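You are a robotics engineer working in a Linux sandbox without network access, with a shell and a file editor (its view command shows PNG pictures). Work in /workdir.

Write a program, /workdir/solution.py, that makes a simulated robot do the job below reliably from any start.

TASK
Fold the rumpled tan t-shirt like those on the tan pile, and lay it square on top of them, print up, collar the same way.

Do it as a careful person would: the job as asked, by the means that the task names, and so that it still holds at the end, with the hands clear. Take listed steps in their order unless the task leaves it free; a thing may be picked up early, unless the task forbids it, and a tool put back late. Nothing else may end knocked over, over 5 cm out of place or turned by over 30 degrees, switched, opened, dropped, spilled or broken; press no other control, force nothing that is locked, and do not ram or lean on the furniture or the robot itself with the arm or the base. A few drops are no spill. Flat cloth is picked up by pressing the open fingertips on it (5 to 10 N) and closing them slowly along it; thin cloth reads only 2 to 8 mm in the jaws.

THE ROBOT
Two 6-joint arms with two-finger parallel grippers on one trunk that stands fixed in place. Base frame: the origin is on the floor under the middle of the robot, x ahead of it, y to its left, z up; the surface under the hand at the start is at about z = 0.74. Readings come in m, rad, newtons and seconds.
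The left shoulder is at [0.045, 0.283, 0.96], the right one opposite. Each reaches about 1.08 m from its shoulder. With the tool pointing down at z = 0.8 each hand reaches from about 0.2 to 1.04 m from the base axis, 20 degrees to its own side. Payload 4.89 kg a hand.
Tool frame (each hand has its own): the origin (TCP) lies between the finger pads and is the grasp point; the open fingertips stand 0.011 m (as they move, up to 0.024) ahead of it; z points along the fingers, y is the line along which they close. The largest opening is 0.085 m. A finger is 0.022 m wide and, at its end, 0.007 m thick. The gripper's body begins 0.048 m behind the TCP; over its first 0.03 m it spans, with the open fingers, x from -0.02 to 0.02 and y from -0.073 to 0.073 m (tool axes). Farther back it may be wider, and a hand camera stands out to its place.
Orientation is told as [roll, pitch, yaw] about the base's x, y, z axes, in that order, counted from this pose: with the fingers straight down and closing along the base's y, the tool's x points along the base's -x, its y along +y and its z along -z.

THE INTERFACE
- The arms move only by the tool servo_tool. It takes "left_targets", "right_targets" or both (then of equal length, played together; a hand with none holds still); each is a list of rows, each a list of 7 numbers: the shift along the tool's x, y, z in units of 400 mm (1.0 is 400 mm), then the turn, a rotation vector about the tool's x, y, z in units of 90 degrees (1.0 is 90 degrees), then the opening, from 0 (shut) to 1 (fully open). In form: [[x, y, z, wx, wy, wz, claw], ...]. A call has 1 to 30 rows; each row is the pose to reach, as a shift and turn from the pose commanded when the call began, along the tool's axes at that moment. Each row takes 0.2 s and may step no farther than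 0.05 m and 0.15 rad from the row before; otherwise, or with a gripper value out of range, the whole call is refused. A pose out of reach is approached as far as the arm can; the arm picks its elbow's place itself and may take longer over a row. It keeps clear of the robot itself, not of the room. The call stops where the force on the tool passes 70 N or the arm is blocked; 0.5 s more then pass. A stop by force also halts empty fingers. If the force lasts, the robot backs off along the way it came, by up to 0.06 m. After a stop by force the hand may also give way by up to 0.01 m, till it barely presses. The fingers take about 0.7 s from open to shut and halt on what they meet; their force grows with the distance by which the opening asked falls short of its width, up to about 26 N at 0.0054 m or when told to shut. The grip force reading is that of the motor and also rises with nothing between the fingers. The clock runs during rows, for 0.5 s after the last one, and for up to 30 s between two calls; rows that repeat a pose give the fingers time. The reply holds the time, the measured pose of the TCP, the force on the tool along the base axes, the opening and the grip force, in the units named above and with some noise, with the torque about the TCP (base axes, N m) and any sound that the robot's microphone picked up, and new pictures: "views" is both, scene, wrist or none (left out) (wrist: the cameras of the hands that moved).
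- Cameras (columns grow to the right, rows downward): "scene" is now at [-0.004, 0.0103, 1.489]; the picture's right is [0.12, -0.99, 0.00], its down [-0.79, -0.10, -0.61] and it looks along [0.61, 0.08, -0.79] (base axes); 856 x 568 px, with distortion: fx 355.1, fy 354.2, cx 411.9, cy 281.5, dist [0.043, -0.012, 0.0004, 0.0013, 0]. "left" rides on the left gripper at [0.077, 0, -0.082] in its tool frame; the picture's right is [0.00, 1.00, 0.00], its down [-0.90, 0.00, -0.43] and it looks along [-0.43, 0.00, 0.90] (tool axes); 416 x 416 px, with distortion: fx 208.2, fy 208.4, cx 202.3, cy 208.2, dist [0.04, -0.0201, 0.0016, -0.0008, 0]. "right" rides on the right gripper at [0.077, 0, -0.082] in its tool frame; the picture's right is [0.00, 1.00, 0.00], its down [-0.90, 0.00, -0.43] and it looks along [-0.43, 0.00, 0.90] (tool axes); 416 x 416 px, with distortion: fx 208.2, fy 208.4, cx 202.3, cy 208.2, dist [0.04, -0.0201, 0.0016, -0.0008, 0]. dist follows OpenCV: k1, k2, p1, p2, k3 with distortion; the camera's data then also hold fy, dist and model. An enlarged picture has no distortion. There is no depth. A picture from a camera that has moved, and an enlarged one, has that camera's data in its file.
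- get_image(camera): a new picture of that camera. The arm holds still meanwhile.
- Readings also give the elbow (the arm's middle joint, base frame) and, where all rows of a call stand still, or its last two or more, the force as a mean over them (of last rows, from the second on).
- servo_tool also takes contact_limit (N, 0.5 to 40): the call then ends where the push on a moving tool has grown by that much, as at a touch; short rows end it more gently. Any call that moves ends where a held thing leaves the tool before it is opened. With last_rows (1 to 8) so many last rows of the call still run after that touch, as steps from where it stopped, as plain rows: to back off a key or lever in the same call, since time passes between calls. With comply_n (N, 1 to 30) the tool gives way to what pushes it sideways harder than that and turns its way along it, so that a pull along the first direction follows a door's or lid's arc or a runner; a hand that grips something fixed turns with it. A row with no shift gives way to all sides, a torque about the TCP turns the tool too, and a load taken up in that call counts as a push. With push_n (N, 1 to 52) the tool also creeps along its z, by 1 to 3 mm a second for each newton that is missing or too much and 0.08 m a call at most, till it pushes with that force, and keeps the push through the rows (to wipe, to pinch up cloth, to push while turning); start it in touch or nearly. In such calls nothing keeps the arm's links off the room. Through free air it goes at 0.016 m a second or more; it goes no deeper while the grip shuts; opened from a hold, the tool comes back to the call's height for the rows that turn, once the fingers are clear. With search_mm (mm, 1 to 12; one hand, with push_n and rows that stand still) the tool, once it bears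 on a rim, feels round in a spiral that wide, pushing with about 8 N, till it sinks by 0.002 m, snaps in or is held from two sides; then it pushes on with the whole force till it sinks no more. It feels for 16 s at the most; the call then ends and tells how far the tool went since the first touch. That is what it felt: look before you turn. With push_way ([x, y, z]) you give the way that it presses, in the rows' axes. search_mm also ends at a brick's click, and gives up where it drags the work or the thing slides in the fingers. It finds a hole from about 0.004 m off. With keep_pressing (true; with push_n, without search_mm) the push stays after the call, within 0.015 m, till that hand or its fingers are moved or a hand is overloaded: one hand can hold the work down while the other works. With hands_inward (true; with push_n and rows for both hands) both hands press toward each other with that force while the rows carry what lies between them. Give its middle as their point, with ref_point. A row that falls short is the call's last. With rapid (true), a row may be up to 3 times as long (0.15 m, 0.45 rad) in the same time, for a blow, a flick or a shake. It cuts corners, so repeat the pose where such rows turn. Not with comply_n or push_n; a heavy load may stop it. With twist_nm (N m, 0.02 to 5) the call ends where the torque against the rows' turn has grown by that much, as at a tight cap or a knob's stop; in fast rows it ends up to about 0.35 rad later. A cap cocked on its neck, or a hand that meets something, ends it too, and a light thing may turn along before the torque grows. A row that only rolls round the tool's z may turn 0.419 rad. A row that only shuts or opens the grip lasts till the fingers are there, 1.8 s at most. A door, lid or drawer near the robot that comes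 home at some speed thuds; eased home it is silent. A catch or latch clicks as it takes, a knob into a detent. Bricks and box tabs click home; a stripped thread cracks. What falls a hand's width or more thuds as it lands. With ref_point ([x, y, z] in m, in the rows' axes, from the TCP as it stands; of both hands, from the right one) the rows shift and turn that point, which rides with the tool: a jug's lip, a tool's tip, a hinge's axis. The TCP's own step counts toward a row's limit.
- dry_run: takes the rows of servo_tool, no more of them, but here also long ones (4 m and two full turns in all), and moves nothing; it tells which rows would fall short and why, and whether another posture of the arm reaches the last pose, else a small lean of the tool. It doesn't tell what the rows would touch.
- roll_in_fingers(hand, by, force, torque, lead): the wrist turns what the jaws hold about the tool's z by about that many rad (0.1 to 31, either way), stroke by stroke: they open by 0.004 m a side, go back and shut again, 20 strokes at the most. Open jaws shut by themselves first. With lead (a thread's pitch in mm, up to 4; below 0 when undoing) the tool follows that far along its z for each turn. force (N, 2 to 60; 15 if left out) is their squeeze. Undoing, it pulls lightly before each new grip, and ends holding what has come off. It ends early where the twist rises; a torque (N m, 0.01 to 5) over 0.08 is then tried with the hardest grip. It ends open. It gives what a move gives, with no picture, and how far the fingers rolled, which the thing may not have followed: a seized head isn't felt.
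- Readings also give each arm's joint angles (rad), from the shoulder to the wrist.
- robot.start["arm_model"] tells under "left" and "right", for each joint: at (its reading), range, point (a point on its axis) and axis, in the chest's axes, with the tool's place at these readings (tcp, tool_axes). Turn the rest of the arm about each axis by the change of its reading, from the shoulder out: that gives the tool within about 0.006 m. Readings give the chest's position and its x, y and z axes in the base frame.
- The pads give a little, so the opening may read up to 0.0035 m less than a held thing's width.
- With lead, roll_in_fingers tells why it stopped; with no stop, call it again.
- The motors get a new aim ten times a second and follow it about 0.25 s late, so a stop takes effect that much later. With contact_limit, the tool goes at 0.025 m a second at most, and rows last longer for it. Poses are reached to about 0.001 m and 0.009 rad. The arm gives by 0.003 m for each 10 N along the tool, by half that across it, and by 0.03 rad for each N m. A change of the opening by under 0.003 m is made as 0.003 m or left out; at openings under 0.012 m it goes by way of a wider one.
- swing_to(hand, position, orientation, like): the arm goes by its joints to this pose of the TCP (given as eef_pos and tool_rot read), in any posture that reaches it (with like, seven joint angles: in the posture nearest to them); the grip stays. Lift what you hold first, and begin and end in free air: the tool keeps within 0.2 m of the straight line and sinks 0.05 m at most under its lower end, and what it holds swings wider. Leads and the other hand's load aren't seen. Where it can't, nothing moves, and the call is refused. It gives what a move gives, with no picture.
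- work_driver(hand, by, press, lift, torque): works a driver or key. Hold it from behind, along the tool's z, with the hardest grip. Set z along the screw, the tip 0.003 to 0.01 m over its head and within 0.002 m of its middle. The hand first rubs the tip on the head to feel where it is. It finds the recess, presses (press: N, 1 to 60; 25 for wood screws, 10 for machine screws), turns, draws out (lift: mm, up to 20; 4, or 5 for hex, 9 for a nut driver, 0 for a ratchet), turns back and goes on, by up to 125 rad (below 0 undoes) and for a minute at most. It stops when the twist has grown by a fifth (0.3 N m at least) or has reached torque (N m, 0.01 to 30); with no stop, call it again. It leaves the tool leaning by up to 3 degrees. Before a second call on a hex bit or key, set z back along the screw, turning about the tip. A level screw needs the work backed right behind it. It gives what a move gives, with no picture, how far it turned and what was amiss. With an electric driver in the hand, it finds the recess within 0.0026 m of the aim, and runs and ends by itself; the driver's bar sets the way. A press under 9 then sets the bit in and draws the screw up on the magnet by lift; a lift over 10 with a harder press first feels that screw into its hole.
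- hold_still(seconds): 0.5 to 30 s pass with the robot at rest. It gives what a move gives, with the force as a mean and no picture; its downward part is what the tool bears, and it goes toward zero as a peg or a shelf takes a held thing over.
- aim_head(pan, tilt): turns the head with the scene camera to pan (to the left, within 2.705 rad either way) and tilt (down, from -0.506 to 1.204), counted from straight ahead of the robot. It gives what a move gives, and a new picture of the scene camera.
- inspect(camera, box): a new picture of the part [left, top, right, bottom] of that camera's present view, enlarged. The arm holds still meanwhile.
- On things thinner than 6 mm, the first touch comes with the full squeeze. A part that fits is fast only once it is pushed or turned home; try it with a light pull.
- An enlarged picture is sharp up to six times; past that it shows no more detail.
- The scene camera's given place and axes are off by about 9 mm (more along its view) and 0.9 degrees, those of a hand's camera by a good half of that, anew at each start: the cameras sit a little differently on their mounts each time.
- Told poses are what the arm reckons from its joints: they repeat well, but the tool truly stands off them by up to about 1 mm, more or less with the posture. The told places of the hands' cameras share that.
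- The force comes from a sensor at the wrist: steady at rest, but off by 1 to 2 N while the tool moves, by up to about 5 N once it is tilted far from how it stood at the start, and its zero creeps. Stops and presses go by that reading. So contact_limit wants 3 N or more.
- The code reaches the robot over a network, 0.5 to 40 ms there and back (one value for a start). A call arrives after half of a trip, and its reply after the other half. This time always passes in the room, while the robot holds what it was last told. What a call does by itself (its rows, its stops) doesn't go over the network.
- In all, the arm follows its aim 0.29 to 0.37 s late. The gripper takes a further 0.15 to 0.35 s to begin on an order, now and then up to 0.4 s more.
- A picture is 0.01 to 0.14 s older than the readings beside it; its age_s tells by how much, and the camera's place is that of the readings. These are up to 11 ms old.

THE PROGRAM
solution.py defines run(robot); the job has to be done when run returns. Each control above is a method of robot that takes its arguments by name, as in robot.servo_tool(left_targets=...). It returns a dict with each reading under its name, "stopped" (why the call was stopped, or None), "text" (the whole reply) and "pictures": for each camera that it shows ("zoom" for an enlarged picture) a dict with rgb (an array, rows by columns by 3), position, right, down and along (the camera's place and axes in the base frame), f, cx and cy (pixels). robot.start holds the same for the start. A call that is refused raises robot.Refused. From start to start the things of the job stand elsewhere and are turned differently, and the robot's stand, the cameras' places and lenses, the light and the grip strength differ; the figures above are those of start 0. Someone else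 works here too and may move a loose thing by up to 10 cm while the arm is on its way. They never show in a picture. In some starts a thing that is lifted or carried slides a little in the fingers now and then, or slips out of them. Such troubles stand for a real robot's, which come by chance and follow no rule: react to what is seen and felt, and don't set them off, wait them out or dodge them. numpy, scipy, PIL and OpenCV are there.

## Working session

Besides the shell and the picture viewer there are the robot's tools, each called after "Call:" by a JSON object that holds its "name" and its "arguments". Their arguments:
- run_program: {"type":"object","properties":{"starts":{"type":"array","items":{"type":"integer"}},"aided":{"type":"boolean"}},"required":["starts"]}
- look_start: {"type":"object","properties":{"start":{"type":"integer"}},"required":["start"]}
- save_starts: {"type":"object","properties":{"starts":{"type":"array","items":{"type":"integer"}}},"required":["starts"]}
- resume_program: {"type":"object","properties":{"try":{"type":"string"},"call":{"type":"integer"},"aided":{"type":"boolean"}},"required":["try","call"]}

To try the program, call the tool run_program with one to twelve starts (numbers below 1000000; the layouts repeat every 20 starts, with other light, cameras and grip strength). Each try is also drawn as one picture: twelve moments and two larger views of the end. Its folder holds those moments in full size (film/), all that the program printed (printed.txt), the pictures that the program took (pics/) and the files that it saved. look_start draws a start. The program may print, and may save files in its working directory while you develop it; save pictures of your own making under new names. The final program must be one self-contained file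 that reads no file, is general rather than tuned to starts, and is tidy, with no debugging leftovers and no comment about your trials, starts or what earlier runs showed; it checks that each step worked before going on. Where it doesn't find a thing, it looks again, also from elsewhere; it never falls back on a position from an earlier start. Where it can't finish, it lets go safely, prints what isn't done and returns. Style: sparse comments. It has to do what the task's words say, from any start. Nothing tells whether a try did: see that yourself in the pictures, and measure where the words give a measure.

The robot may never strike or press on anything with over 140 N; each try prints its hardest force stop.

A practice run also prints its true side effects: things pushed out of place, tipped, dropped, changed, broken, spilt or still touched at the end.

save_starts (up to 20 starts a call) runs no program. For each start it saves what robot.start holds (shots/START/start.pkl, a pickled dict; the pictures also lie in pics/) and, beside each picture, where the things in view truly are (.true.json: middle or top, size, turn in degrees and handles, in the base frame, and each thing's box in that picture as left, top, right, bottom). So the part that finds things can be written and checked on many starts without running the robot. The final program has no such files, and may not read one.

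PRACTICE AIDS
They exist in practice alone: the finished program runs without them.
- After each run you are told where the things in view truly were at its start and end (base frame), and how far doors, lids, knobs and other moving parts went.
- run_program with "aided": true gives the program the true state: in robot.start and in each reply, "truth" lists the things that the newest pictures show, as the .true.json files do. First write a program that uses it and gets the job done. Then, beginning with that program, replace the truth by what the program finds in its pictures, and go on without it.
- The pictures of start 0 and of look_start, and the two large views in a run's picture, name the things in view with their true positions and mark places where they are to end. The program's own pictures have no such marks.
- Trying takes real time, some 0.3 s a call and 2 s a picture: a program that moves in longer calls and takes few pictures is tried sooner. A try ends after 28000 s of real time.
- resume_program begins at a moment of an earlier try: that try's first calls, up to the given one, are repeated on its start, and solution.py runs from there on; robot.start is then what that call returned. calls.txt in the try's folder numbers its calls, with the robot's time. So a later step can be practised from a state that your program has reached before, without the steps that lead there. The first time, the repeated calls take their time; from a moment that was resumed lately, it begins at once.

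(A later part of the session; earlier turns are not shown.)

View /workdir/pics/t.png

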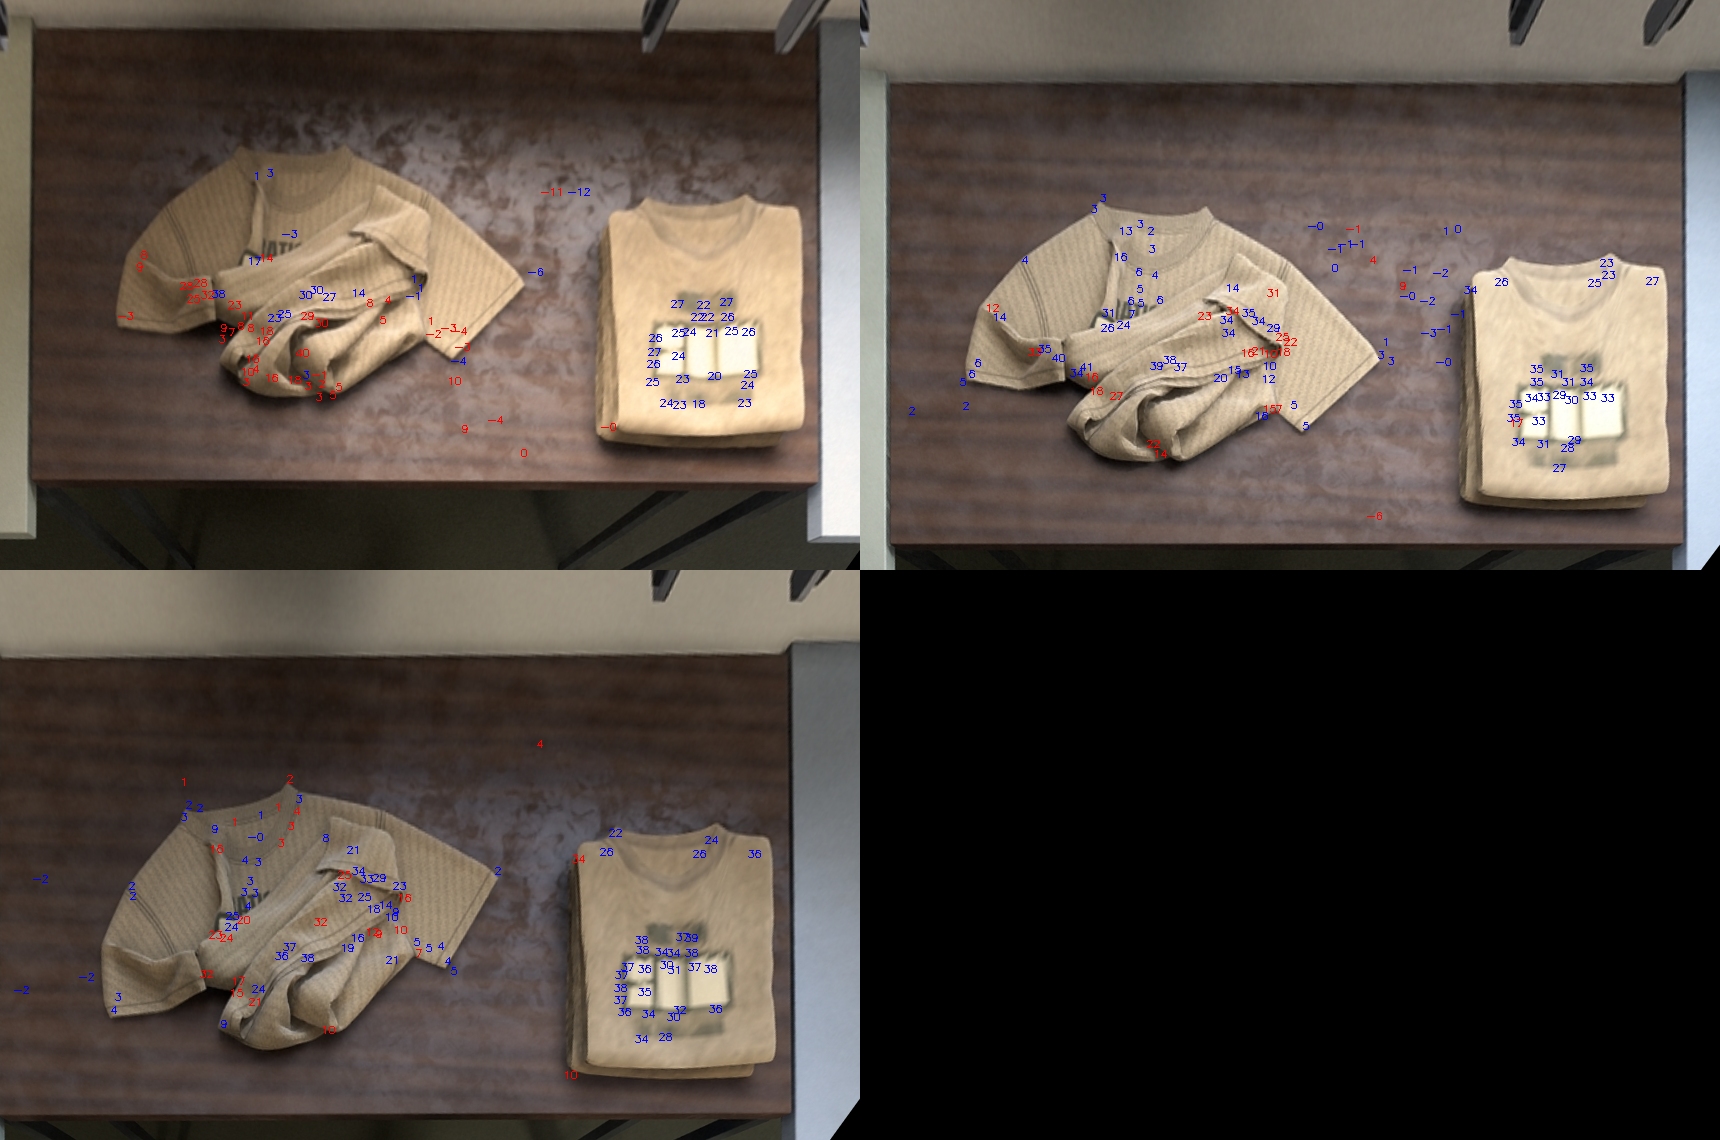

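```bash
cd /workdir; ls; ls dev; cat dev/build.sh; cat dev/p_base.py dev/p_see.py
```

```text
dev
pics
runs
shots
solution.py
start0
build.sh
cal.py
e1.py
e2.py
e3.py
e4.py
fake.py
fake2.py
h_dev.py
kin.py
lib.py
old_job6.py
old_job7.py
p_base.py
p_job.py
p_move.py
p_pile.py
p_see.py
r6.py
r7.py
r8.py
sh.py
sheet.py
t_cal.py
t_see.py
viz.py
#!/bin/sh
cd /workdir/dev; cat p_base.py p_see.py p_pile.py p_move.py p_job.py h_dev.py $1.py > ../solution.py
"""Fold the rumpled t-shirt and lay it square on the pile of folded ones."""
import cv2
import numpy as np
from scipy import ndimage
from scipy.spatial.transform import Rotation

HANDS = ("left", "right")
SIDE = {"left": 1.0, "right": -1.0}
TABLE = 0.74
UP = np.array([0.0, 0.0, 1.0])
QUARTER = np.pi / 2


class Trouble(Exception):
    pass


def vec(*values):
    return np.array(values, float)


def unit(angle):
    return vec(np.cos(angle), np.sin(angle))


def angle_of(d):
    return np.arctan2(d[1], d[0])


def wrap(angle):
    return (angle + np.pi) % (2 * np.pi) - np.pi


def length(d):
    return np.linalg.norm(d, axis=-1)


def at(xy, height):
    return vec(xy[0], xy[1], TABLE + height)


class Frame:
    """Garment coordinates: u to the left of the heading, v back from the origin."""

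    def __init__(self, origin, heading):
        self.origin, self.heading = np.asarray(origin, float), heading
        self.ahead, self.left = unit(heading), unit(heading + QUARTER)

    def xy(self, u, v):
        return self.origin + np.multiply.outer(u, self.left) - np.multiply.outer(v, self.ahead)

    def uv(self, xy):
        d = xy - self.origin
        return d @ self.left, -d @ self.ahead


# Seeing: every picture is redrawn as a plan of the table.

CELL = 0.0015
PLAN_CORNER = vec(1.2, 0.66)
PLAN_ROWS, PLAN_COLS = 700, 1060
CAMERAS = ("scene",) + HANDS
MOUNT_SPREAD = np.array([[6, 6, 12, 10, 10, 10], [3.5, 3.5, 7, 6, 6, 6], [3.5, 3.5, 7, 6, 6, 6]]) / 1000


def to_xy(px):
    return PLAN_CORNER - np.asarray(px, float)[..., ::-1] * CELL


def to_px(xy):
    return ((PLAN_CORNER - xy) / CELL)[..., ::-1]


PLAN = to_xy(np.dstack(np.meshgrid(np.arange(PLAN_COLS), np.arange(PLAN_ROWS)))).astype("f4")


def blur(image, sigma):
    return cv2.GaussianBlur(image.astype("f4"), (0, 0), sigma)


def grown(mask, by):
    if by < 0:
        return cv2.distanceTransform(mask.astype("u1"), cv2.DIST_L2, 5) > -by / CELL
    return cv2.distanceTransform((~mask).astype("u1"), cv2.DIST_L2, 5) <= by / CELL


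def patches(mask, least_area=0.004):
    _, labels, stats, _ = cv2.connectedComponentsWithStats(mask.astype("u1"), connectivity=4)
    order = 1 + np.argsort(-stats[1:, cv2.CC_STAT_AREA])
    return [labels == i for i in order if stats[i, cv2.CC_STAT_AREA] * CELL**2 > least_area]


def polygon(points):
    return cv2.fillPoly(np.zeros(PLAN.shape[:2], "u1"), [to_px(points).round().astype("i4")], 1) > 0


def tint(rgb, sigma=1.2):
    """Excess of green: low on the brown table, high on the tan cloth, in warm or cold light."""
    return np.log(blur(rgb, sigma) + 4) @ np.float32([-1, 2, -1])


def two_levels(values):
    cut = np.percentile(values, [5, 95]).mean()
    for _ in range(5):
        low, high = np.median(values[values < cut]), np.median(values[values >= cut])
        cut = (low + high) / 2
    return low, high


def detail(rgb):
    grey = np.log(blur(rgb[..., 1], 1) + 12)
    return grey - blur(grey, 6)


class View:
    def __init__(self, camera, picture, mount):
        self.camera, self.picture = camera, picture
        self.remount(mount)

    def remount(self, mount):
        told = np.stack([self.picture[k] for k in ("right", "down", "along")], 1)
        self.axes = told @ Rotation.from_rotvec(mount[3:]).as_matrix()
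        self.origin = self.picture["position"] + told @ mount[:3]

    def pixels(self, xy, height):
        p = self.picture
        d = xy @ self.axes[:2].astype("f4") + ((at((0, 0), height) - self.origin) @ self.axes).astype("f4")
        x, y = (d[..., i] / np.maximum(d[..., 2], 1e-3) for i in (0, 1))
        k1, k2, p1, p2, k3 = np.float32(p.get("dist", [0] * 5))
        r2 = np.minimum(x * x + y * y, 3)
        radial = 1 + r2 * (k1 + r2 * (k2 + r2 * k3))
        col = p["cx"] + p["f"] * (x * radial + 2 * p1 * x * y + p2 * (r2 + 2 * x * x))
        row = p["cy"] + p.get("fy", p["f"]) * (y * radial + 2 * p2 * x * y + p1 * (r2 + 2 * y * y))
        return np.where(r2 < 3, col, -9).astype("f4"), row.astype("f4")

    def plan(self, height, cells=PLAN):
        """The picture as if all lay at this height, and where it shows anything."""
        col, row = self.pixels(cells, height)
        rgb = np.ascontiguousarray(self.picture["rgb"])
        above_fingers = self.picture["cy"] + 0.11 * self.picture["f"]
        last_row = rgb.shape[0] - 3 if self.camera == "scene" else above_fingers
        seen = (col > 2) & (col < rgb.shape[1] - 3) & (row > 2) & (row < last_row)
        return cv2.remap(rgb, col, row, cv2.INTER_LINEAR), seen


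def shared_rays(views, reach, half=11, height=0.01):
    """Rays (camera axes) from each view to small marks that at least three of them show."""
    plans = [view.plan(height) for view in views]
    images = [detail(rgb) for rgb, _ in plans]
    span = half + reach
    inner = np.pad(np.ones((PLAN_ROWS - 2 * span, PLAN_COLS - 2 * span), bool), span)
    usable = [grown(seen, -1.5 * half * CELL) & inner for _, seen in plans]
    shared = (usable[0] & (sum(usable) > 2)).astype("u1")
    rays = []
    for c, r in cv2.goodFeaturesToTrack(images[0], 400, 0.003, 10, mask=shared, blockSize=9)[:, 0].astype(int):
        mark = images[0][r - half:r + half + 1, c - half:c + half + 1]
        found = np.zeros((len(views), 3))
        for i, view in enumerate(views):
            if not usable[i][r, c]:
                continue
            around = images[i][r - span:r + span + 1, c - span:c + span + 1]
            fit = cv2.matchTemplate(around, mark, cv2.TM_CCOEFF_NORMED)
            _, best, _, (a, b) = cv2.minMaxLoc(fit)
            rival = cv2.circle(fit.copy(), (a, b), 4, -1, -1).max()
            if best < max(0.75, rival + 0.06) or max(abs(a - reach), abs(b - reach)) == reach:
                continue
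            before, after = vec(fit[b, a - 1], fit[b - 1, a]), vec(fit[b, a + 1], fit[b + 1, a])
            px = vec(c + a, r + b) - reach + 0.5 * (before - after) / (before + after - 2 * best - 1e-6)
            ray = (at(to_xy(px), height) - view.origin) @ view.axes
            found[i] = ray / length(ray)
        if found.any(1).sum() > 2:
            rays.append(found)
    return np.array(rays)


def fit_mounts(views):
    """Offsets of the cameras on their mounts that make their rays meet, the lowest on the table."""
    def meet(x, rays, weight):
        mounts = dict(zip(CAMERAS, x.reshape(3, 6) * MOUNT_SPREAD))
        for view in views:
            view.remount(mounts[view.camera])
        d = np.einsum("vij,kvj->kvi", np.array([view.axes for view in views]), rays)
        origins = np.array([view.origin for view in views])
        across = (np.eye(3) - d[..., :, None] * d[..., None, :]) * weight[..., None, None]
        points = np.linalg.solve(across.sum(1), np.einsum("kvij,vj->ki", across, origins)[..., None])[..., 0]
        gaps = points[:, None] - origins
        return points[:, 2], (gaps - d * (gaps * d).sum(-1, keepdims=True)) * (weight > 0)[..., None]

    def errors(x):
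        heights, gaps = meet(x, rays, weight)
        sag = heights[flat].mean() - TABLE - 0.003
        return np.r_[(gaps * np.sqrt(weight)[..., None]).ravel() / 0.002, x, sag / 0.0007]

    x = np.zeros(18)
    for reach in (24, 16):
        rays = shared_rays(views, reach)
        if len(rays) < 20:
            break
        weight = rays.any(-1) * 1.0
        for scale in (0.008, 0.004, 0.002, 0.001, 0.001):
            heights, gaps = meet(x, rays, weight)
            sure = length(gaps).max(1) <= max(2 * scale, np.median(length(gaps).max(1)))
            flat = sure & (abs(heights - np.percentile(heights[sure], 25, method="nearest")) < 0.003)
            weight = rays.any(-1) / (1 + (length(gaps) / scale) ** 2) ** 2
            now = errors(x)
            slopes = np.stack([(errors(x + 0.01 * e) - now) / 0.01 for e in np.eye(18)], 1)
            x = x - np.linalg.lstsq(slopes, now, rcond=None)[0]
        meet(x, rays, weight)
    return dict(zip(CAMERAS, x.reshape(3, 6) * MOUNT_SPREAD))


class Shape:
    """The outline of a piece of cloth on the table."""

    COLLAR = np.array([[0.079, 0.002], [0.06, 0.009], [0.04, 0.014], [0.02, 0.017], [0.0, 0.018],
                       [0.088, 0.01], [0.098, 0.019], [0.11, 0.025], [0.125, 0.032]])

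    def __init__(self, mask):
        self.mask = mask
        self.area = mask.sum() * CELL**2
        inside, outside = (cv2.distanceTransform(m.astype("u1"), cv2.DIST_L2, 5) for m in (mask, ~mask))
        self.depths = (inside - outside - np.where(mask, 0.5, -0.5)) * CELL
        outline = max(cv2.findContours(mask.astype("u1"), cv2.RETR_EXTERNAL, cv2.CHAIN_APPROX_NONE)[0], key=len)
        self.outline = to_xy(outline[:, 0])
        self.middle = PLAN[mask].mean(0, dtype=float)

    def depth(self, xy):
        px = to_px(np.asarray(xy))
        return ndimage.map_coordinates(self.depths, [px[..., 1], px[..., 0]], order=1, mode="nearest")

    def edge(self, start, direction):
        """The last point of cloth on a line."""
        line = start + np.outer(np.arange(-0.3, 0.8, 0.001), direction)
        inside = np.flatnonzero(self.depth(line) > 0)
        if not len(inside):
            raise Trouble("the shirt does not lie as expected")
        return line[inside[-1]]

    def corner(self, direction):
        reach = self.outline @ direction
        return self.outline[reach > reach.max() - 0.003].mean(0)

    def collar(self, near=None):
        """The frame between the two tips of the collar, found on the outline, or None."""
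        ring = ndimage.gaussian_filter1d(self.outline, 1.5, axis=0, mode="wrap")
        bulge = length(ring - (np.roll(ring, 7, 0) + np.roll(ring, -7, 0)) / 2)
        bulge *= self.depth((np.roll(ring, 7, 0) + np.roll(ring, -7, 0)) / 2) > 0
        tips = ring[(bulge == ndimage.maximum_filter1d(bulge, 9, mode="wrap")) & (bulge > 0.0012)]
        u, v = np.vstack([self.COLLAR, self.COLLAR * [-1, 1]]).T
        best, least = None, 0.007 if near else 0.005
        for a in tips:
            for b in tips[abs(length(tips - a) - 0.152) < 0.03]:
                frame = Frame((a + b) / 2, angle_of(a - b) - QUARTER)
                frame.origin += 0.002 * frame.ahead
                if near and (length(frame.origin - near.origin) > 0.16 or frame.ahead @ near.ahead < 0.8):
                    continue
                misfit = np.abs(self.depth(frame.xy(u * length(a - b) / 0.155, v))).mean()
                if misfit < least and self.depth(frame.xy(vec(-0.07, 0, 0.07), vec(0.05, 0.06, 0.05))).min() > 0.01:
                    best, least = frame, misfit
        return best


class Table:
    def __init__(self, view):
        rgb, seen = view.plan(0)
        values = tint(rgb, 2.5)
        before_robot = seen & (abs(PLAN - vec(0.65, -0.1)) < (0.25, 0.45)).all(-1)
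        low, high = two_levels(values[before_robot])
        bare = patches(grown(seen & (values < low + 0.35 * (high - low)), -0.006), 0.1)
        if not bare:
            raise Trouble("the table is not in sight")
        (self.near, self.right), (self.far, self.left) = np.percentile(PLAN[grown(bare[0], 0.006)], [0.1, 99.9], axis=0)
        self.corners = np.array([[self.near, self.right], [self.near, self.left], [self.far, self.left], [self.far, self.right]])
        self.mask = grown(polygon(self.corners), -0.004)
        self.levels = {}

    def tone(self, view, height):
        """0 on the bare table and 1 on cloth, and where that is known."""
        rgb, seen = view.plan(height)
        seen &= self.mask
        values = tint(rgb)
        if view.camera not in self.levels:
            self.levels[view.camera] = two_levels(values[seen])
        low, high = self.levels[view.camera]
        return np.where(rgb.min(-1) > 215, 1, (values - low) / (high - low)), seen

    def cloth(self, views, height=0.003):
        """Cells that no view shows bare."""
        covered, known = self.mask.copy(), np.zeros_like(self.mask)
        for view in views:
            tone, seen = self.tone(view, height)
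            covered &= ~seen | ((tone > 0.65) & (blur(tone, 3) > 0.45))
            known |= seen
        return grown(grown(ndimage.binary_fill_holes(covered & known), -0.0015), 0.0015)
```

```bash
cd /workdir; cat dev/p_pile.py dev/p_move.py
```

```text
class Pile:
    """The pile as seen from above: its height, its outline, and the frame at the collar of a shirt laid on it."""

    def __init__(self, table, above, others, middle):
        row, col = to_px(middle).round().astype(int)[::-1]
        cells = PLAN[row - 70:row + 70, col - 60:col + 60]

        def likeness(height):
            model = detail(above.plan(height, cells)[0])
            plans = [view.plan(height, cells) for view in others]
            return sum(np.corrcoef(model.ravel(), detail(rgb).ravel())[0, 1] for rgb, seen in plans if seen.all())

        self.height = max(np.arange(0.01, 0.1, 0.002), key=likeness)
        core = grown(table.cloth([above], self.height - 0.01), -0.04)
        self.mask = grown(min(patches(core), key=lambda p: length(PLAN[p].mean(0) - middle)), 0.04)
        centre, size, angle = cv2.minAreaRect(PLAN[self.mask])
        heading = np.radians(angle) + QUARTER * (size[1] > size[0])
        top = grown(self.mask, -0.04)
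        ink = np.average(PLAN[top], 0, detail(above.plan(self.height)[0])[top] ** 2)
        if (ink - centre) @ unit(heading) > 0:
            heading += np.pi
        self.size, self.ink = sorted(size), ink - centre
        self.frame = Frame(centre + LENGTH / 2 * unit(heading), wrap(heading))
        self.mask = polygon(cv2.boxPoints((centre, size, angle)))


# Moving: paths are laid out for the fingertips, and the tool leans where the reach asks for it.

ARM_BASE = {hand: vec(0.06, 0.42 * SIDE[hand], 0.96) for hand in HANDS}
FINGERTIP = 0.023
FULL_OPENING = 0.085
LONGEST_STRETCH = 0.797


class Interrupted(Trouble):
    pass


def flat(xy):
    return vec(xy[0], xy[1], 0)


def turned(axes, about, angle):
    return Rotation.from_rotvec(about / length(about) * angle).as_matrix() @ axes


def down(yaw):
    """Fingers down, closing across the direction yaw."""
    return turned(np.diag([-1.0, 1.0, -1.0]), UP, yaw)


def closing_along(direction, usual_yaw):
    return down(usual_yaw + wrap(2 * (angle_of(direction) - QUARTER - usual_yaw)) / 2)


def turn_between(a, b):
    return Rotation.from_matrix(a.T @ b).as_rotvec()


def blend(a, b, t):
    return a[0] + t * (b[0] - a[0]), a[1] @ Rotation.from_rotvec(t * turn_between(a[1], b[1])).as_matrix()


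def wrist_of(hand, tip, axes):
    """The arm's two wrist points, from its base, and the normal of the plane that the arm moves in."""
    outer = tip - (0.242 + FINGERTIP) * axes[:, 2] - ARM_BASE[hand]
    normal = flat(unit(angle_of(outer) + QUARTER + SIDE[hand] * np.arcsin(0.134 / max(length(outer[:2]), 0.14))))
    offset = np.cross(axes[:, 2], normal)
    return outer - 0.1 * offset / length(offset), outer, normal


def stretch(hand, tip, axes):
    """The distance that upper arm and forearm have to span."""
    inner, _, normal = wrist_of(hand, tip, axes)
    return length(inner - (inner @ normal) * normal)


def last_joint(hand, tip, axes):
    inner, outer, _ = wrist_of(hand, tip, axes)
    return np.arctan2(-axes[:, 0] @ np.cross(outer - inner, axes[:, 2]), -axes[:, 0] @ (outer - inner))


def spheres(hand, tip, axes):
    """The arm as rows of centre and radius."""
    inner, outer, normal = wrist_of(hand, tip, axes)
    out, inward, span = np.cross(normal, UP), -SIDE[hand] * normal, min(stretch(hand, tip, axes), 0.8169)
    rise = np.arctan2(inner[2], inner @ out) + np.arccos((0.425**2 + span**2 - 0.392**2) / (2 * 0.425 * span))
    elbow = 0.425 * (np.cos(rise) * out + np.sin(rise) * UP)
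    palm = tip - ARM_BASE[hand] - 0.095 * axes[:, 2]
    links = [(0.137 * inward, elbow + 0.137 * inward, 0.06), (elbow + 0.17 * inward, elbow - 0.03 * inward, 0.062),
             (elbow, inner - 0.127 * inward, 0.045), (inner - 0.17 * inward, inner, 0.045),
             (1.5 * inner - 0.5 * outer, outer, 0.045), (outer - 0.05 * axes[:, 2], palm, 0.045),
             (palm - 0.05 * axes[:, 1], palm + 0.05 * axes[:, 1], 0.025), (palm, palm + 0.077 * axes[:, 0], 0.022)]
    return np.vstack([np.linspace(np.r_[a + ARM_BASE[hand], r], np.r_[b + ARM_BASE[hand], r], 10) for a, b, r in links])


def clearance(poses):
    left, right = (spheres(hand, *poses[hand]) for hand in HANDS)
    return (length(left[:, None, :3] - right[:, :3]) - left[:, 3:] - right[:, 3]).min()


def within_reach(hand, tip, axes, about=None, limits=(0.165, LONGEST_STRETCH)):
    """The axes, leaned as little as will do."""
    about, most = (np.cross(tip - ARM_BASE[hand], UP), 1.5) if about is None else (about, 0.8)
    tried = []
    for angle in sorted(np.arange(-0.8, most + 0.01, 0.02), key=abs):
        leaning = turned(axes, about, angle)
        span = stretch(hand, tip, leaning)
        tried.append((abs(span - np.clip(span, *limits)), leaning))
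        if tried[-1][0] == 0:
            break
    return min(tried, key=lambda pair: pair[0])[1]


class Arms:
    def __init__(self, robot):
        self.robot, self.now = robot, robot.start
        self.opening = {hand: FULL_OPENING for hand in HANDS}

    def pose(self, hand):
        axes = Rotation.from_euler("xyz", self.now[hand + "_tool_rot"]).as_matrix() @ down(0)
        return self.now[hand + "_eef_pos"] + FINGERTIP * axes[:, 2], axes

    def tip(self, hand):
        return self.pose(hand)[0]

    def gap(self, hand):
        return self.now[hand + "_opening"]

    def force(self, hand):
        return np.array(self.now[hand + "_ft_force"])

    def play(self, rows, openings=None, **options):
        """rows: for each step of time, the poses (fingertip, axes) of the hands that move."""
        for first in range(0, len(rows), 30):
            targets = {}
            for hand in rows[0]:
                tip, axes = self.pose(hand)
                claws = openings or [self.opening[hand]] * 30
                targets[hand + "_targets"] = [
                    np.r_[(p - tip - FINGERTIP * (a - axes)[:, 2]) @ axes / 0.4, turn_between(axes, a) / QUARTER, claw / FULL_OPENING].tolist()
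                    for (p, a), claw in zip((row[hand] for row in rows[first:first + 30]), claws)]
            self.now = self.robot.servo_tool(**targets, **options)
            if self.now["stopped"]:
                raise Interrupted(self.now["stopped"])
            if max(length(self.tip(hand) - tip) for hand, (tip, _) in rows[first:first + 30][-1].items()) > 0.04:
                raise Interrupted("an arm fell short of its aim")

    def plan(self, keys, step=0.043, limit=LONGEST_STRETCH):
        """Rows that lead through the keys; each key gives a hand a pose, or a fingertip place alone."""
        aim = {hand: self.pose(hand) for hand in HANDS if any(hand in key for key in keys)}
        path, steps = [aim], [0.0]
        for key in keys:
            begin, aim = aim, dict(aim)
            for hand, goal in key.items():
                aim[hand] = goal if isinstance(goal, tuple) else (goal, aim[hand][1])
            parts = 2 + int(max(length(aim[h][0] - begin[h][0]) for h in aim) / 0.03)
            for t in np.arange(1, parts + 1) / parts:
                poses = {hand: blend(begin[hand], aim[hand], t) for hand in aim}
                poses = {hand: (tip, within_reach(hand, tip, axes, limits=(0.165, limit))) for hand, (tip, axes) in poses.items()}
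                shift = max(length(poses[h][0] - path[-1][h][0]) for h in aim)
                turn = max(length(turn_between(poses[h][1], path[-1][h][1])) for h in aim)
                steps.append(steps[-1] + max(shift / step, turn / 0.13, 1e-6))
                path.append(poses)
        rows = []
        for x in np.interp(np.linspace(0, steps[-1], 2 + int(steps[-1]))[1:], steps, range(len(steps))):
            i = min(int(x), len(path) - 2)
            rows.append({hand: blend(path[i][hand], path[i + 1][hand], x - i) for hand in aim})
        return rows

    def move(self, *keys, step=0.043, limit=LONGEST_STRETCH, rest=0, **options):
        rows = self.plan(keys, step, limit)
        self.play(rows + rows[-1:] * rest, **options)

    def travel(self, goal, **options):
        """Takes empty hands to their poses by a way on which the arms stay apart and no wrist winds up."""
        now = {hand: self.pose(hand) for hand in HANDS}

        def merit(rows):
            rolls = np.array([[last_joint(hand, *row[hand]) for hand in row] for row in rows])
            return min(clearance({**now, **row}) for row in rows) - (abs(rolls).max() > 2.95)

        ways = [[goal]] + [[{hand: goal[hand]}, goal] for hand in goal]
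        for yaw in (0, -1.2, 1.2):
            home = {hand: (vec(0.52, 0.3 * SIDE[hand], 1.0), down(yaw)) for hand in HANDS}
            ways += [[home] + way for way in ways[:1 + len(goal)]]
        tried = []
        for keys in ways:
            rows = self.plan(keys)
            tried.append((merit(rows), rows))
            if tried[-1][0] > min(0.04, clearance(now) - 0.005, clearance({**now, **rows[-1]}) - 0.005):
                break
        self.play(max(tried, key=lambda pair: pair[0])[1], **options)

    def stay(self, hands, rows=1, **options):
        self.play([{hand: self.pose(hand) for hand in hands}] * rows, **options)

    def grip(self, hands, opening, **options):
        self.opening.update({hand: opening for hand in hands})
        self.stay(hands, **options)

    def hover(self, spots, opening, height=0.07):
        self.opening.update({hand: opening for hand in spots})
        self.travel({hand: (at(xy, height), within_reach(hand, at(xy, 0), axes, axes[:, 1], (0.18, LONGEST_STRETCH - 0.002)))
                     for hand, (xy, axes) in spots.items()})

    def press(self, hands, force, free):
        for _ in range(4):
            self.stay(hands, 3, push_n=force)
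            if all(self.force(hand)[2] - free[hand] > 0.68 * force for hand in hands):
                break

    def pinch(self, hands, force=8, thickness=0.004, towards=None):
        """From a hover: presses the open fingertips on the cloth and shuts them along it.

        The finger on the side that towards gives stays in its place."""
        free = {hand: self.force(hand)[2] for hand in hands}
        self.move({hand: at(self.tip(hand), thickness + 0.011 * abs(self.pose(hand)[1][2, 0])) for hand in hands}, step=0.014)
        self.press(hands, force, free)
        if towards:
            wide = self.opening[hands[0]]
            gaps = np.linspace(wide, 0.014, 2 + int(wide / 0.009))[1:].tolist()
            ways = {hand: flat(towards[hand]) - abs(self.pose(hand)[1][2, 1]) * UP for hand in hands}
            self.play([{hand: (self.tip(hand) + ways[hand] * (wide - gap) / 2, self.pose(hand)[1]) for hand in hands}
                       for gap in gaps], gaps, push_n=force)
        self.grip(hands, 0, push_n=force)

    def let_go(self, hands=HANDS, opening=0.025, sweep=None):
        self.grip(hands, opening)
        clear = {hand: self.tip(hand) + (sweep[hand] if sweep else 0) for hand in hands}
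        self.move(clear, {hand: clear[hand] - 0.03 * self.pose(hand)[1][:, 2] + 0.06 * UP for hand in hands}, step=0.016 if sweep else 0.025)
```

```bash
cd /workdir; cat dev/p_job.py
```

```text
# The job.

WIDTH, LENGTH = 0.276, 0.36


def camera_over(xy, height, yaw):
    """The pose in which a hand's camera, at this height, has the place amid what it sees beside the fingers."""
    return at(xy + (0.077 - 0.1 * height) * unit(yaw), height - 0.082 - FINGERTIP), down(yaw)


class Job:
    def __init__(self, robot):
        self.robot, self.arms = robot, Arms(robot)
        self.mounts = {camera: np.zeros(6) for camera in CAMERAS}
        self.pile = None

    def scene(self):
        picture = self.robot.inspect(camera="scene", box=self.box)["pictures"]["zoom"]
        return View("scene", picture, self.mounts["scene"])

    def views_from(self, poses):
        self.arms.travel(poses, views="wrist")
        return [View(hand, self.arms.now["pictures"][hand], self.mounts[hand]) for hand in poses]

    def survey(self):
        picture = self.robot.aim_head(pan=-0.12, tilt=0.92)["pictures"]["scene"]
        cols, rows = View("scene", picture, np.zeros(6)).pixels(vec((0.25, -0.8), (0.25, 0.55), (1.1, -0.8), (1.1, 0.55)), 0)
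        size = vec(*picture["rgb"].shape[1::-1]) - 1
        self.box = np.clip([(cols.min(), rows.min()), (cols.max(), rows.max())], 0, size).astype(int).ravel().tolist()
        views = []
        for left, right in (((0.45, 0.26, 0.5, 0.0), (0.45, -0.28, 0.5, 0.0)), ((0.6, 0.16, 0.36, -1.3), (0.55, -0.3, 0.36, 1.3)),
                            ((0.65, 0.16, 0.42, -2.7), (0.62, -0.53, 0.42, 2.2)), ((0.55, 0.0, 0.33, -0.5), (0.5, -0.45, 0.36, 0.3))):
            views += self.views_from({"left": camera_over(left[:2], *left[2:]), "right": camera_over(right[:2], *right[2:])})
            if len(views) == 2:
                views.insert(0, self.scene())
        self.mounts = fit_mounts(views)
        self.table = Table(views[0])
        self.find_pile(views)

    def find_pile(self, views):
        blocks = patches(grown(grown(self.table.cloth(views, 0.02), -0.04), 0.04), 0.05)
        if not blocks:
            raise Trouble("the pile is not in sight")
        block = max(blocks, key=lambda b: b.sum() / np.prod(cv2.minAreaRect(np.argwhere(b).astype("f4"))[1]))
        middle = PLAN[block].mean(0, dtype=float)
        above = self.views_from({"right": camera_over(middle, 0.5, QUARTER)})[0]
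        self.pile = Pile(self.table, above, views, middle)

    def look(self):
        table = self.table
        x = table.near + 0.4
        self.views = self.views_from({"left": camera_over((x, table.left - 0.19), 0.5, -QUARTER),
                                      "right": camera_over((x, table.left - 0.66), 0.5, QUARTER)})
        self.views.insert(0, self.scene())
        pieces = patches(table.cloth(self.views) & ~grown(self.pile.mask, 0.03), 0.02)
        if not pieces:
            raise Trouble("the shirt is not in sight")
        self.shirt = Shape(pieces[0])
        return self.shirt

    def collar(self, near=None):
        collar = self.shirt.collar(near)
        if not collar:
            raise Trouble("the collar is not in sight")
        return collar

    def take(self, spots, opening=0.035, **options):
        self.arms.hover(spots, opening)
        self.arms.pinch(list(spots), **options)
        if min(self.arms.gap(hand) for hand in spots) < 0.0012:
            raise Trouble("a pinch caught no cloth")

    def shoulder(self, collar, u, usual_yaw):
        inner, middle, outer = (self.shirt.edge(collar.xy(u + d, 0.1), collar.ahead) for d in (-0.015, 0, 0.015))
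        return middle - 0.019 * collar.ahead, closing_along(outer - inner, usual_yaw)

    def spread(self):
        """Lifts the shirt by its shoulders and lays it out at full length, print up."""
        table, collar = self.table, self.collar()
        spots = {"left": self.shoulder(collar, V["u1"], collar.heading), "right": self.shoulder(collar, -0.13, collar.heading)}
        self.take(spots, 0.04)
        held = {hand: collar.uv(xy) for hand, (xy, _) in spots.items()}
        yaws = {hand: wrap(angle_of(axes[:, 1]) - QUARTER - collar.heading) for hand, (_, axes) in spots.items()}

        def key(xy, height, heading, slope, tilt):
            frame, poses = Frame(xy, heading), {}
            for hand, (u, v) in held.items():
                lower = v - held["right"][1]
                tip = at(frame.xy(u - 0.008 * SIDE[hand], lower * np.cos(slope)), height - lower * np.sin(slope))
                poses[hand] = tip, turned(down(heading + yaws[hand]), flat(frame.left), -tilt)
            return poses

        goal = Frame(vec(table.near + 0.42, table.left - 0.715), np.radians(-62))
        begin = collar.xy(0, held["right"][1])
        ways = [(begin, 0.08, collar.heading, 0.3, 0.15),
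                (goal.xy(0.07, 0.4), 0.36, (collar.heading + goal.heading) / 2, QUARTER, 0.4),
                (goal.xy(0, 0.6), 0.68, goal.heading, QUARTER, 0.5)]
        self.arms.move(*through(key, ways))
        ways = [(goal.xy(0, 0.57), 0.62, goal.heading, QUARTER, 0.5),
                (goal.xy(0, 0.09), 0.09, goal.heading, 0.9, 0.4),
                (goal.origin, 0.016, goal.heading, 0, 0.2)]
        self.arms.move(*through(key, ways))
        self.arms.let_go()
        return Frame(goal.xy(0, -held["right"][1]), goal.heading)

    def tauten(self):
        """Draws the left hand away until the cloth between the hands just pulls."""
        arms = self.arms
        way = arms.tip("left") - arms.tip("right")
        way /= length(way)
        arms.stay(HANDS, 3)
        slack = (arms.force("right") - arms.force("left")) @ way / 2
        for _ in range(8):
            arms.move({"left": arms.tip("left") + 0.01 * way}, rest=2)
            if (arms.force("right") - arms.force("left")) @ way / 2 - slack > V["pull"]:
                break
        return length(arms.tip("left") - arms.tip("right"))

    def hem_corner(self, frame, side, inset, back):
        """A place by the hem's corner, so far inside the side edge and the hem."""
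        corner = self.shirt.corner(side * frame.left - frame.ahead)
        hem = self.shirt.edge(corner - 0.03 * side * frame.left, -frame.ahead)
        return self.shirt.edge(hem + back * frame.ahead, side * frame.left) - inset * side * frame.left

    def turn_over(self, expected):
        """Hangs the shirt from one side and lays it print down, with that side folded in."""
        arms, table, collar = self.arms, self.table, self.collar(expected)
        body = Frame(collar.origin, expected.heading)
        u = V["u2"]
        shoulder = self.shoulder(collar, u, body.heading)[0]
        hem = self.hem_corner(body, 1, 0.016, 0.02)
        self.take({"left": (hem, down(body.heading)), "right": (shoulder, down(body.heading))})
        span, flap = min(length(hem - shoulder), 0.585), 0.219 - u
        goal = Frame(vec(max(0.512, table.near + 0.18), table.left - 0.812), -QUARTER)

        def key(x, height, skew=flap, rise=0.0):
            y = goal.origin[1] + 0.056
            return {"left": (at((x - skew, y + np.sqrt(span**2 - skew**2 - rise**2)), height + rise), down(-QUARTER)),
                    "right": (at((x, y), height), down(-QUARTER))}

        way, top, end = (hem - shoulder) / length(hem - shoulder), table.far - 0.085, goal.origin[0] - u + 0.015
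        rise = V["rise2"]
        skew = flap - rise
        arms.move({"left": at(shoulder + span * way, 0.1), "right": at(shoulder, 0.1)}, key(top - 0.1, 0.42, 0.12), key(top, 0.53, skew, rise))
        span = self.tauten()
        laid = key(end, 0.016, flap - 0.013)
        laid["left"] = laid["left"][0] + 0.025 * UP
        arms.move(key(end + 0.38 + V["drag2"], 0.39, skew, rise), key(end + 0.06 + V["drag2"] / 2, 0.06, skew, rise), laid)
        crease, y = goal.origin[0] - WIDTH / 2, laid["left"][1] - 0.006
        arms.move({"left": at((crease, y), flap - 0.01)}, {"left": at((crease + flap - 0.015, y), 0.02)}, step=0.025)
        arms.let_go(opening=0.02, sweep={"left": vec(0, 0, 0), "right": vec(-V["sweep2"], 0, 0)})
        return goal

    def side_line(self, frame, side, stations):
        """u of the side edge as a straight line in v."""
        return np.polyfit(stations, [frame.uv(self.shirt.edge(frame.xy(0, v), side * frame.left))[0] for v in stations], 1)

    def fold_side(self, expected):
        shirt, collar = self.shirt, self.collar(expected)
        frame = Frame(collar.origin, expected.heading)
        slant, _ = self.side_line(frame, -1, np.arange(0.1, 0.63, 0.04))
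        frame = Frame(collar.origin, expected.heading + np.arctan(slant))
        near = np.polyval(self.side_line(frame, -1, np.arange(0.1, 0.63, 0.04)), 0.2)
        crease = np.clip(-near, near + WIDTH - 0.01, near + WIDTH + 0.004)
        hem = self.hem_corner(frame, 1, 0.012, 0.02), down(frame.heading)
        tip = shirt.corner(frame.left + 0.3 * frame.ahead)
        twist = 0
        if V["u3"] == "tip":
            sleeve = shirt.edge(tip - 0.008 * frame.ahead, frame.left) - 0.014 * frame.left, down(frame.heading)
        elif V["u3"] == "cuff":
            sleeve = shirt.edge(tip - 0.05 * frame.ahead, frame.left) - 0.014 * frame.left, down(frame.heading)
        else:
            sleeve = self.shoulder(frame, min(frame.uv(tip)[0] - 0.028, V["u3"]), -1.0)
            twist = -2 * wrap(angle_of(sleeve[1][:, 1]) - QUARTER - frame.heading) * V["twist3"]
        spots = {"left": hem, "right": sleeve}
        self.take(spots)
        keys = [{} for _ in range(8)]
        for hand, (xy, axes) in spots.items():
            u, v = frame.uv(xy)
            loose = u - crease - 0.0175 * abs(axes[:2, 1] @ frame.left) - 0.007
            for key, angle in zip(keys, np.linspace(0, np.pi, 9)[1:]):
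                across = crease + np.cos(angle) * (u - crease if angle < QUARTER else loose)
                along = v + SIDE[hand] * V["taut3"] / 2 * np.sqrt(abs(np.sin(angle)))
                key[hand] = (at(frame.xy(across, along), V["arc3"] * loose * np.sin(angle) + 0.022 * min(1, angle)),
                             turned(axes, UP, twist * angle / np.pi * (hand == "right")))
        self.arms.move(*keys, step=0.03)
        self.arms.let_go()
        return frame

    def strip(self, expected, stations):
        """The frame along the middle of the folded shirt, from its collar."""
        frame = Frame(self.collar(expected).origin, expected.heading)
        slant, u = (self.side_line(frame, 1, stations) + self.side_line(frame, -1, stations)) / 2
        return Frame(frame.xy(u, 0), frame.heading + np.arctan(slant))

    def lay_down(self, outward, sweep):
        self.arms.let_go(opening=0.02, sweep={hand: flat(sweep * outward[hand]) for hand in HANDS})

    def fold_in_half(self, expected):
        """Takes the shoulders over to the corners of the hem, which brings the print on top."""
        arms, shirt = self.arms, self.shirt
        frame = self.strip(expected, np.arange(0.1, 0.63, 0.04))
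        slant, bite = V["slant4"], V["bite4"]
        spots, inward, hems = {}, {}, {}
        for hand, side in SIDE.items():
            inward[hand] = -np.cos(slant) * side * frame.left - np.sin(slant) * frame.ahead
            corner = shirt.corner(side * frame.left + 0.7 * frame.ahead) - 0.005 * frame.ahead
            spots[hand] = corner + (bite - 0.007) / 2 * inward[hand], closing_along(inward[hand], 0.5 * side)
            hems[hand] = shirt.edge(self.hem_corner(frame, side, 0.015, 0.025), -frame.ahead) + 0.015 * side * frame.left
        self.take(spots, bite + 0.007, towards=inward, thickness=0.006)
        begin = {hand: frame.uv(arms.tip(hand)[:2]) for hand in HANDS}
        half = (begin["left"][0] - begin["right"][0] + V["taut4"]) / 2
        middle, hem = frame.uv((hems["left"] + hems["right"]) / 2)
        keys = []
        for angle in np.linspace(0, np.pi, 11)[1:]:
            t, key = (1 - np.cos(angle)) / 2, {}
            for hand, (u, v) in begin.items():
                yaw = frame.heading + QUARTER + SIDE[hand] * (QUARTER - slant) * (1 - 2 * angle / np.pi)
                axes = turned(down(yaw), flat(frame.ahead), -0.25 * t) if hand == "left" else turned(down(yaw), flat(frame.left), 0.2 * t)
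                key[hand] = at(frame.xy(SIDE[hand] * half + t * middle + (1 - t) * (begin["left"][0] + begin["right"][0]) / 2, v + t * (hem + V["hem"] + 0.004 - 2 * v)),
                               V["arc4"] * np.sin(angle) + 0.022 * min(1, angle)), axes
            keys.append(key)
        arms.move(*keys, step=0.035)
        self.lay_down({hand: np.cos(slant) * SIDE[hand] * frame.left - np.sin(slant) * frame.ahead for hand in HANDS}, V["sweep4"])
        self.hems = {"left": hems["right"], "right": hems["left"]}
        return Frame(frame.xy(middle, hem + V["hem"]), wrap(frame.heading + np.pi))

    def take_all_layers(self, frame, slant, tilt, bite, force):
        """Scoops up the hem's corners with the shoulders on them; tells whether both have left the table."""
        arms, opening = self.arms, 0.058
        v = max(frame.uv(corner)[1] for corner in self.hems.values()) + V["overlap"]
        spots, inward = {}, {}
        for hand, side in SIDE.items():
            inward[hand] = -np.cos(slant) * side * frame.left - np.sin(slant) * frame.ahead
            inner = frame.xy(frame.uv(self.hems[hand])[0], v - 0.02 * np.sin(slant)) + bite * inward[hand]
            axes = turned(closing_along(inward[hand], frame.heading + np.pi), np.cross(flat(inward[hand]), UP), tilt)
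            spots[hand] = inner - opening / 2 * np.cos(tilt) * inward[hand], axes
        self.take(spots, opening, towards=inward, force=force, thickness=0.003 + opening / 2 * np.sin(tilt))
        held = {hand: arms.pose(hand) for hand in HANDS}
        back = 0.1 * UP - 0.06 * flat(frame.ahead)
        arms.move({hand: held[hand][0] + 0.025 * UP for hand in HANDS}, {hand: held[hand][0] + back for hand in HANDS}, step=0.025, limit=0.8, views="wrist")
        self.views = [View(hand, arms.now["pictures"][hand], self.mounts[hand]) for hand in HANDS]
        bare = []
        for view in self.views:
            u, v = frame.uv(self.hems[view.camera])
            tone, seen = self.table.tone(view, 0.004)
            place = seen & polygon(frame.xy(u - SIDE[view.camera] * vec(0.01, 0.01, 0.05, 0.05), v + vec(0.008, 0.035, 0.035, 0.008)))
            bare.append((round(float((tone[place] < 0.5).mean()), 2), int(place.sum())))
        self.note("lifted", bare)
        if min(share for share, _ in bare) < 0.5:
            arms.move({hand: held[hand][0] + 0.03 * UP for hand in HANDS}, {hand: held[hand][0] + 0.006 * UP for hand in HANDS}, step=0.025, limit=0.8)
            self.lay_down({hand: -inward[hand] for hand in HANDS}, 0.03)
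            return None
        return {hand: frame.uv(tip[:2]) for hand, (tip, _) in held.items()}

    def stack(self, expected):
        """Takes all layers at the corners beside the collar and lays the shirt on the pile."""
        arms, pile = self.arms, self.pile
        frame = Frame((self.shirt.collar(expected) or expected).origin, expected.heading)
        slant, tilt = V["slant5"], V["scoop"]
        held = self.take_all_layers(frame, slant, tilt, V["bite5"], V["f5"])
        if not held:
            self.look()
            held = self.take_all_layers(frame, slant, tilt + 0.1, V["bite5"] + 0.008, V["f5"] + 4)
        if not held:
            raise Trouble("the hem stays behind")
        half = (held["left"][0] - held["right"][0] + V["taut5"]) / 2
        u, v = np.mean(list(held.values()), 0)
        size = frame.uv(self.shirt.edge(frame.origin, -frame.ahead))[1]
        hang = size - v
        log("HELD", held, "size", size)

        def key(xy, height, heading, out_left, ahead_left, out_right):
            travel, poses = Frame(xy, heading), {}
            for hand, out in (("left", out_left), ("right", out_right)):
                axes = turned(down(heading + np.pi - SIDE[hand] * slant), flat(travel.ahead), -SIDE[hand] * out)
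                poses[hand] = at(travel.xy(SIDE[hand] * half, 0), height), turned(axes, flat(travel.left), ahead_left * (hand == "left"))
            return poses

        top, heading = Frame(pile.frame.xy(0, (LENGTH - size) / 2), pile.frame.heading), frame.heading
        out = top.xy(half, v) - ARM_BASE["left"][:2]
        short = out * max(0, 1 - 1.088 / length(out))
        top = Frame(top.origin - short * min(1, 0.012 / max(length(short), 1e-6)), top.heading)
        end = top.xy(0, v) - short * max(0, 1 - 0.012 / max(length(short), 1e-6))
        ways = [(frame.xy(u, v + 0.08), 0.13, heading, tilt, 0, tilt),
                (frame.xy(u, 0.22), 0.22, heading - 0.1, tilt, 0, tilt),
                (frame.xy(u, 0.35), hang + 0.04, heading - 0.35, tilt, 0, 0.1),
                (top.xy(0.32, size - 0.1), hang + pile.height + 0.06, top.heading + 0.5, 0.4, 0.3, 0),
                (top.xy(0, size + 0.005), hang + pile.height + 0.04, top.heading, 0.6, 0.6, 0)]
        arms.move(*through(key, ways), limit=0.8)
        ways = [(top.xy(0, size + 0.005), hang + pile.height, top.heading, 0.6, 0.6, 0),
                (end - 0.05 * top.ahead, pile.height + 0.06, top.heading, 0.5, 0, V["tilt5"]),
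                (end, pile.height + 0.02, top.heading, 0.5, 0, V["tilt5"])]
        arms.move(*through(key, ways), step=0.03, limit=0.802)
        self.lay_down({"left": top.left, "right": np.sin(slant) * top.ahead - np.cos(slant) * top.left}, V["sweep5"])

    def pat(self):
        arms, frame = self.arms, self.pile.frame
        arms.opening["right"] = 0.06
        spots = [frame.xy(u, LENGTH - V["pat"]) for u in (0, 0.092, -0.092)]
        arms.travel({"right": (at(spots[0], 0.14), down(frame.heading))})
        arms.move(*[{"right": at(xy, height)} for xy in spots for height in (0.11, self.pile.height + 0.008, 0.11)], step=0.03)

    def look_at_pile(self):
        middle = self.pile.frame.xy(0, LENGTH / 2)
        self.views = self.views_from({"left": camera_over((0.55, 0.2), 0.5, -QUARTER), "right": camera_over(middle, 0.45, QUARTER)})[1:]
        for xy, yaw in (((0.0, 0.32), -QUARTER), ((0.27, 0.12), np.pi + 0.4)):
            tip, axes = camera_over(middle + xy, 0.24, yaw)
            self.views += self.views_from({"right": (tip, turned(axes, flat(unit(yaw + QUARTER)), -0.6))})
        self.views.insert(0, self.scene())


def through(key, ways, parts=5):
    keys = [key(*ways[0])]
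    for a, b in zip(ways, ways[1:]):
        keys += [key(*(x + t * (y - x) for x, y in zip(a, b))) for t in np.arange(1, parts + 1) / parts]
    return keys
```

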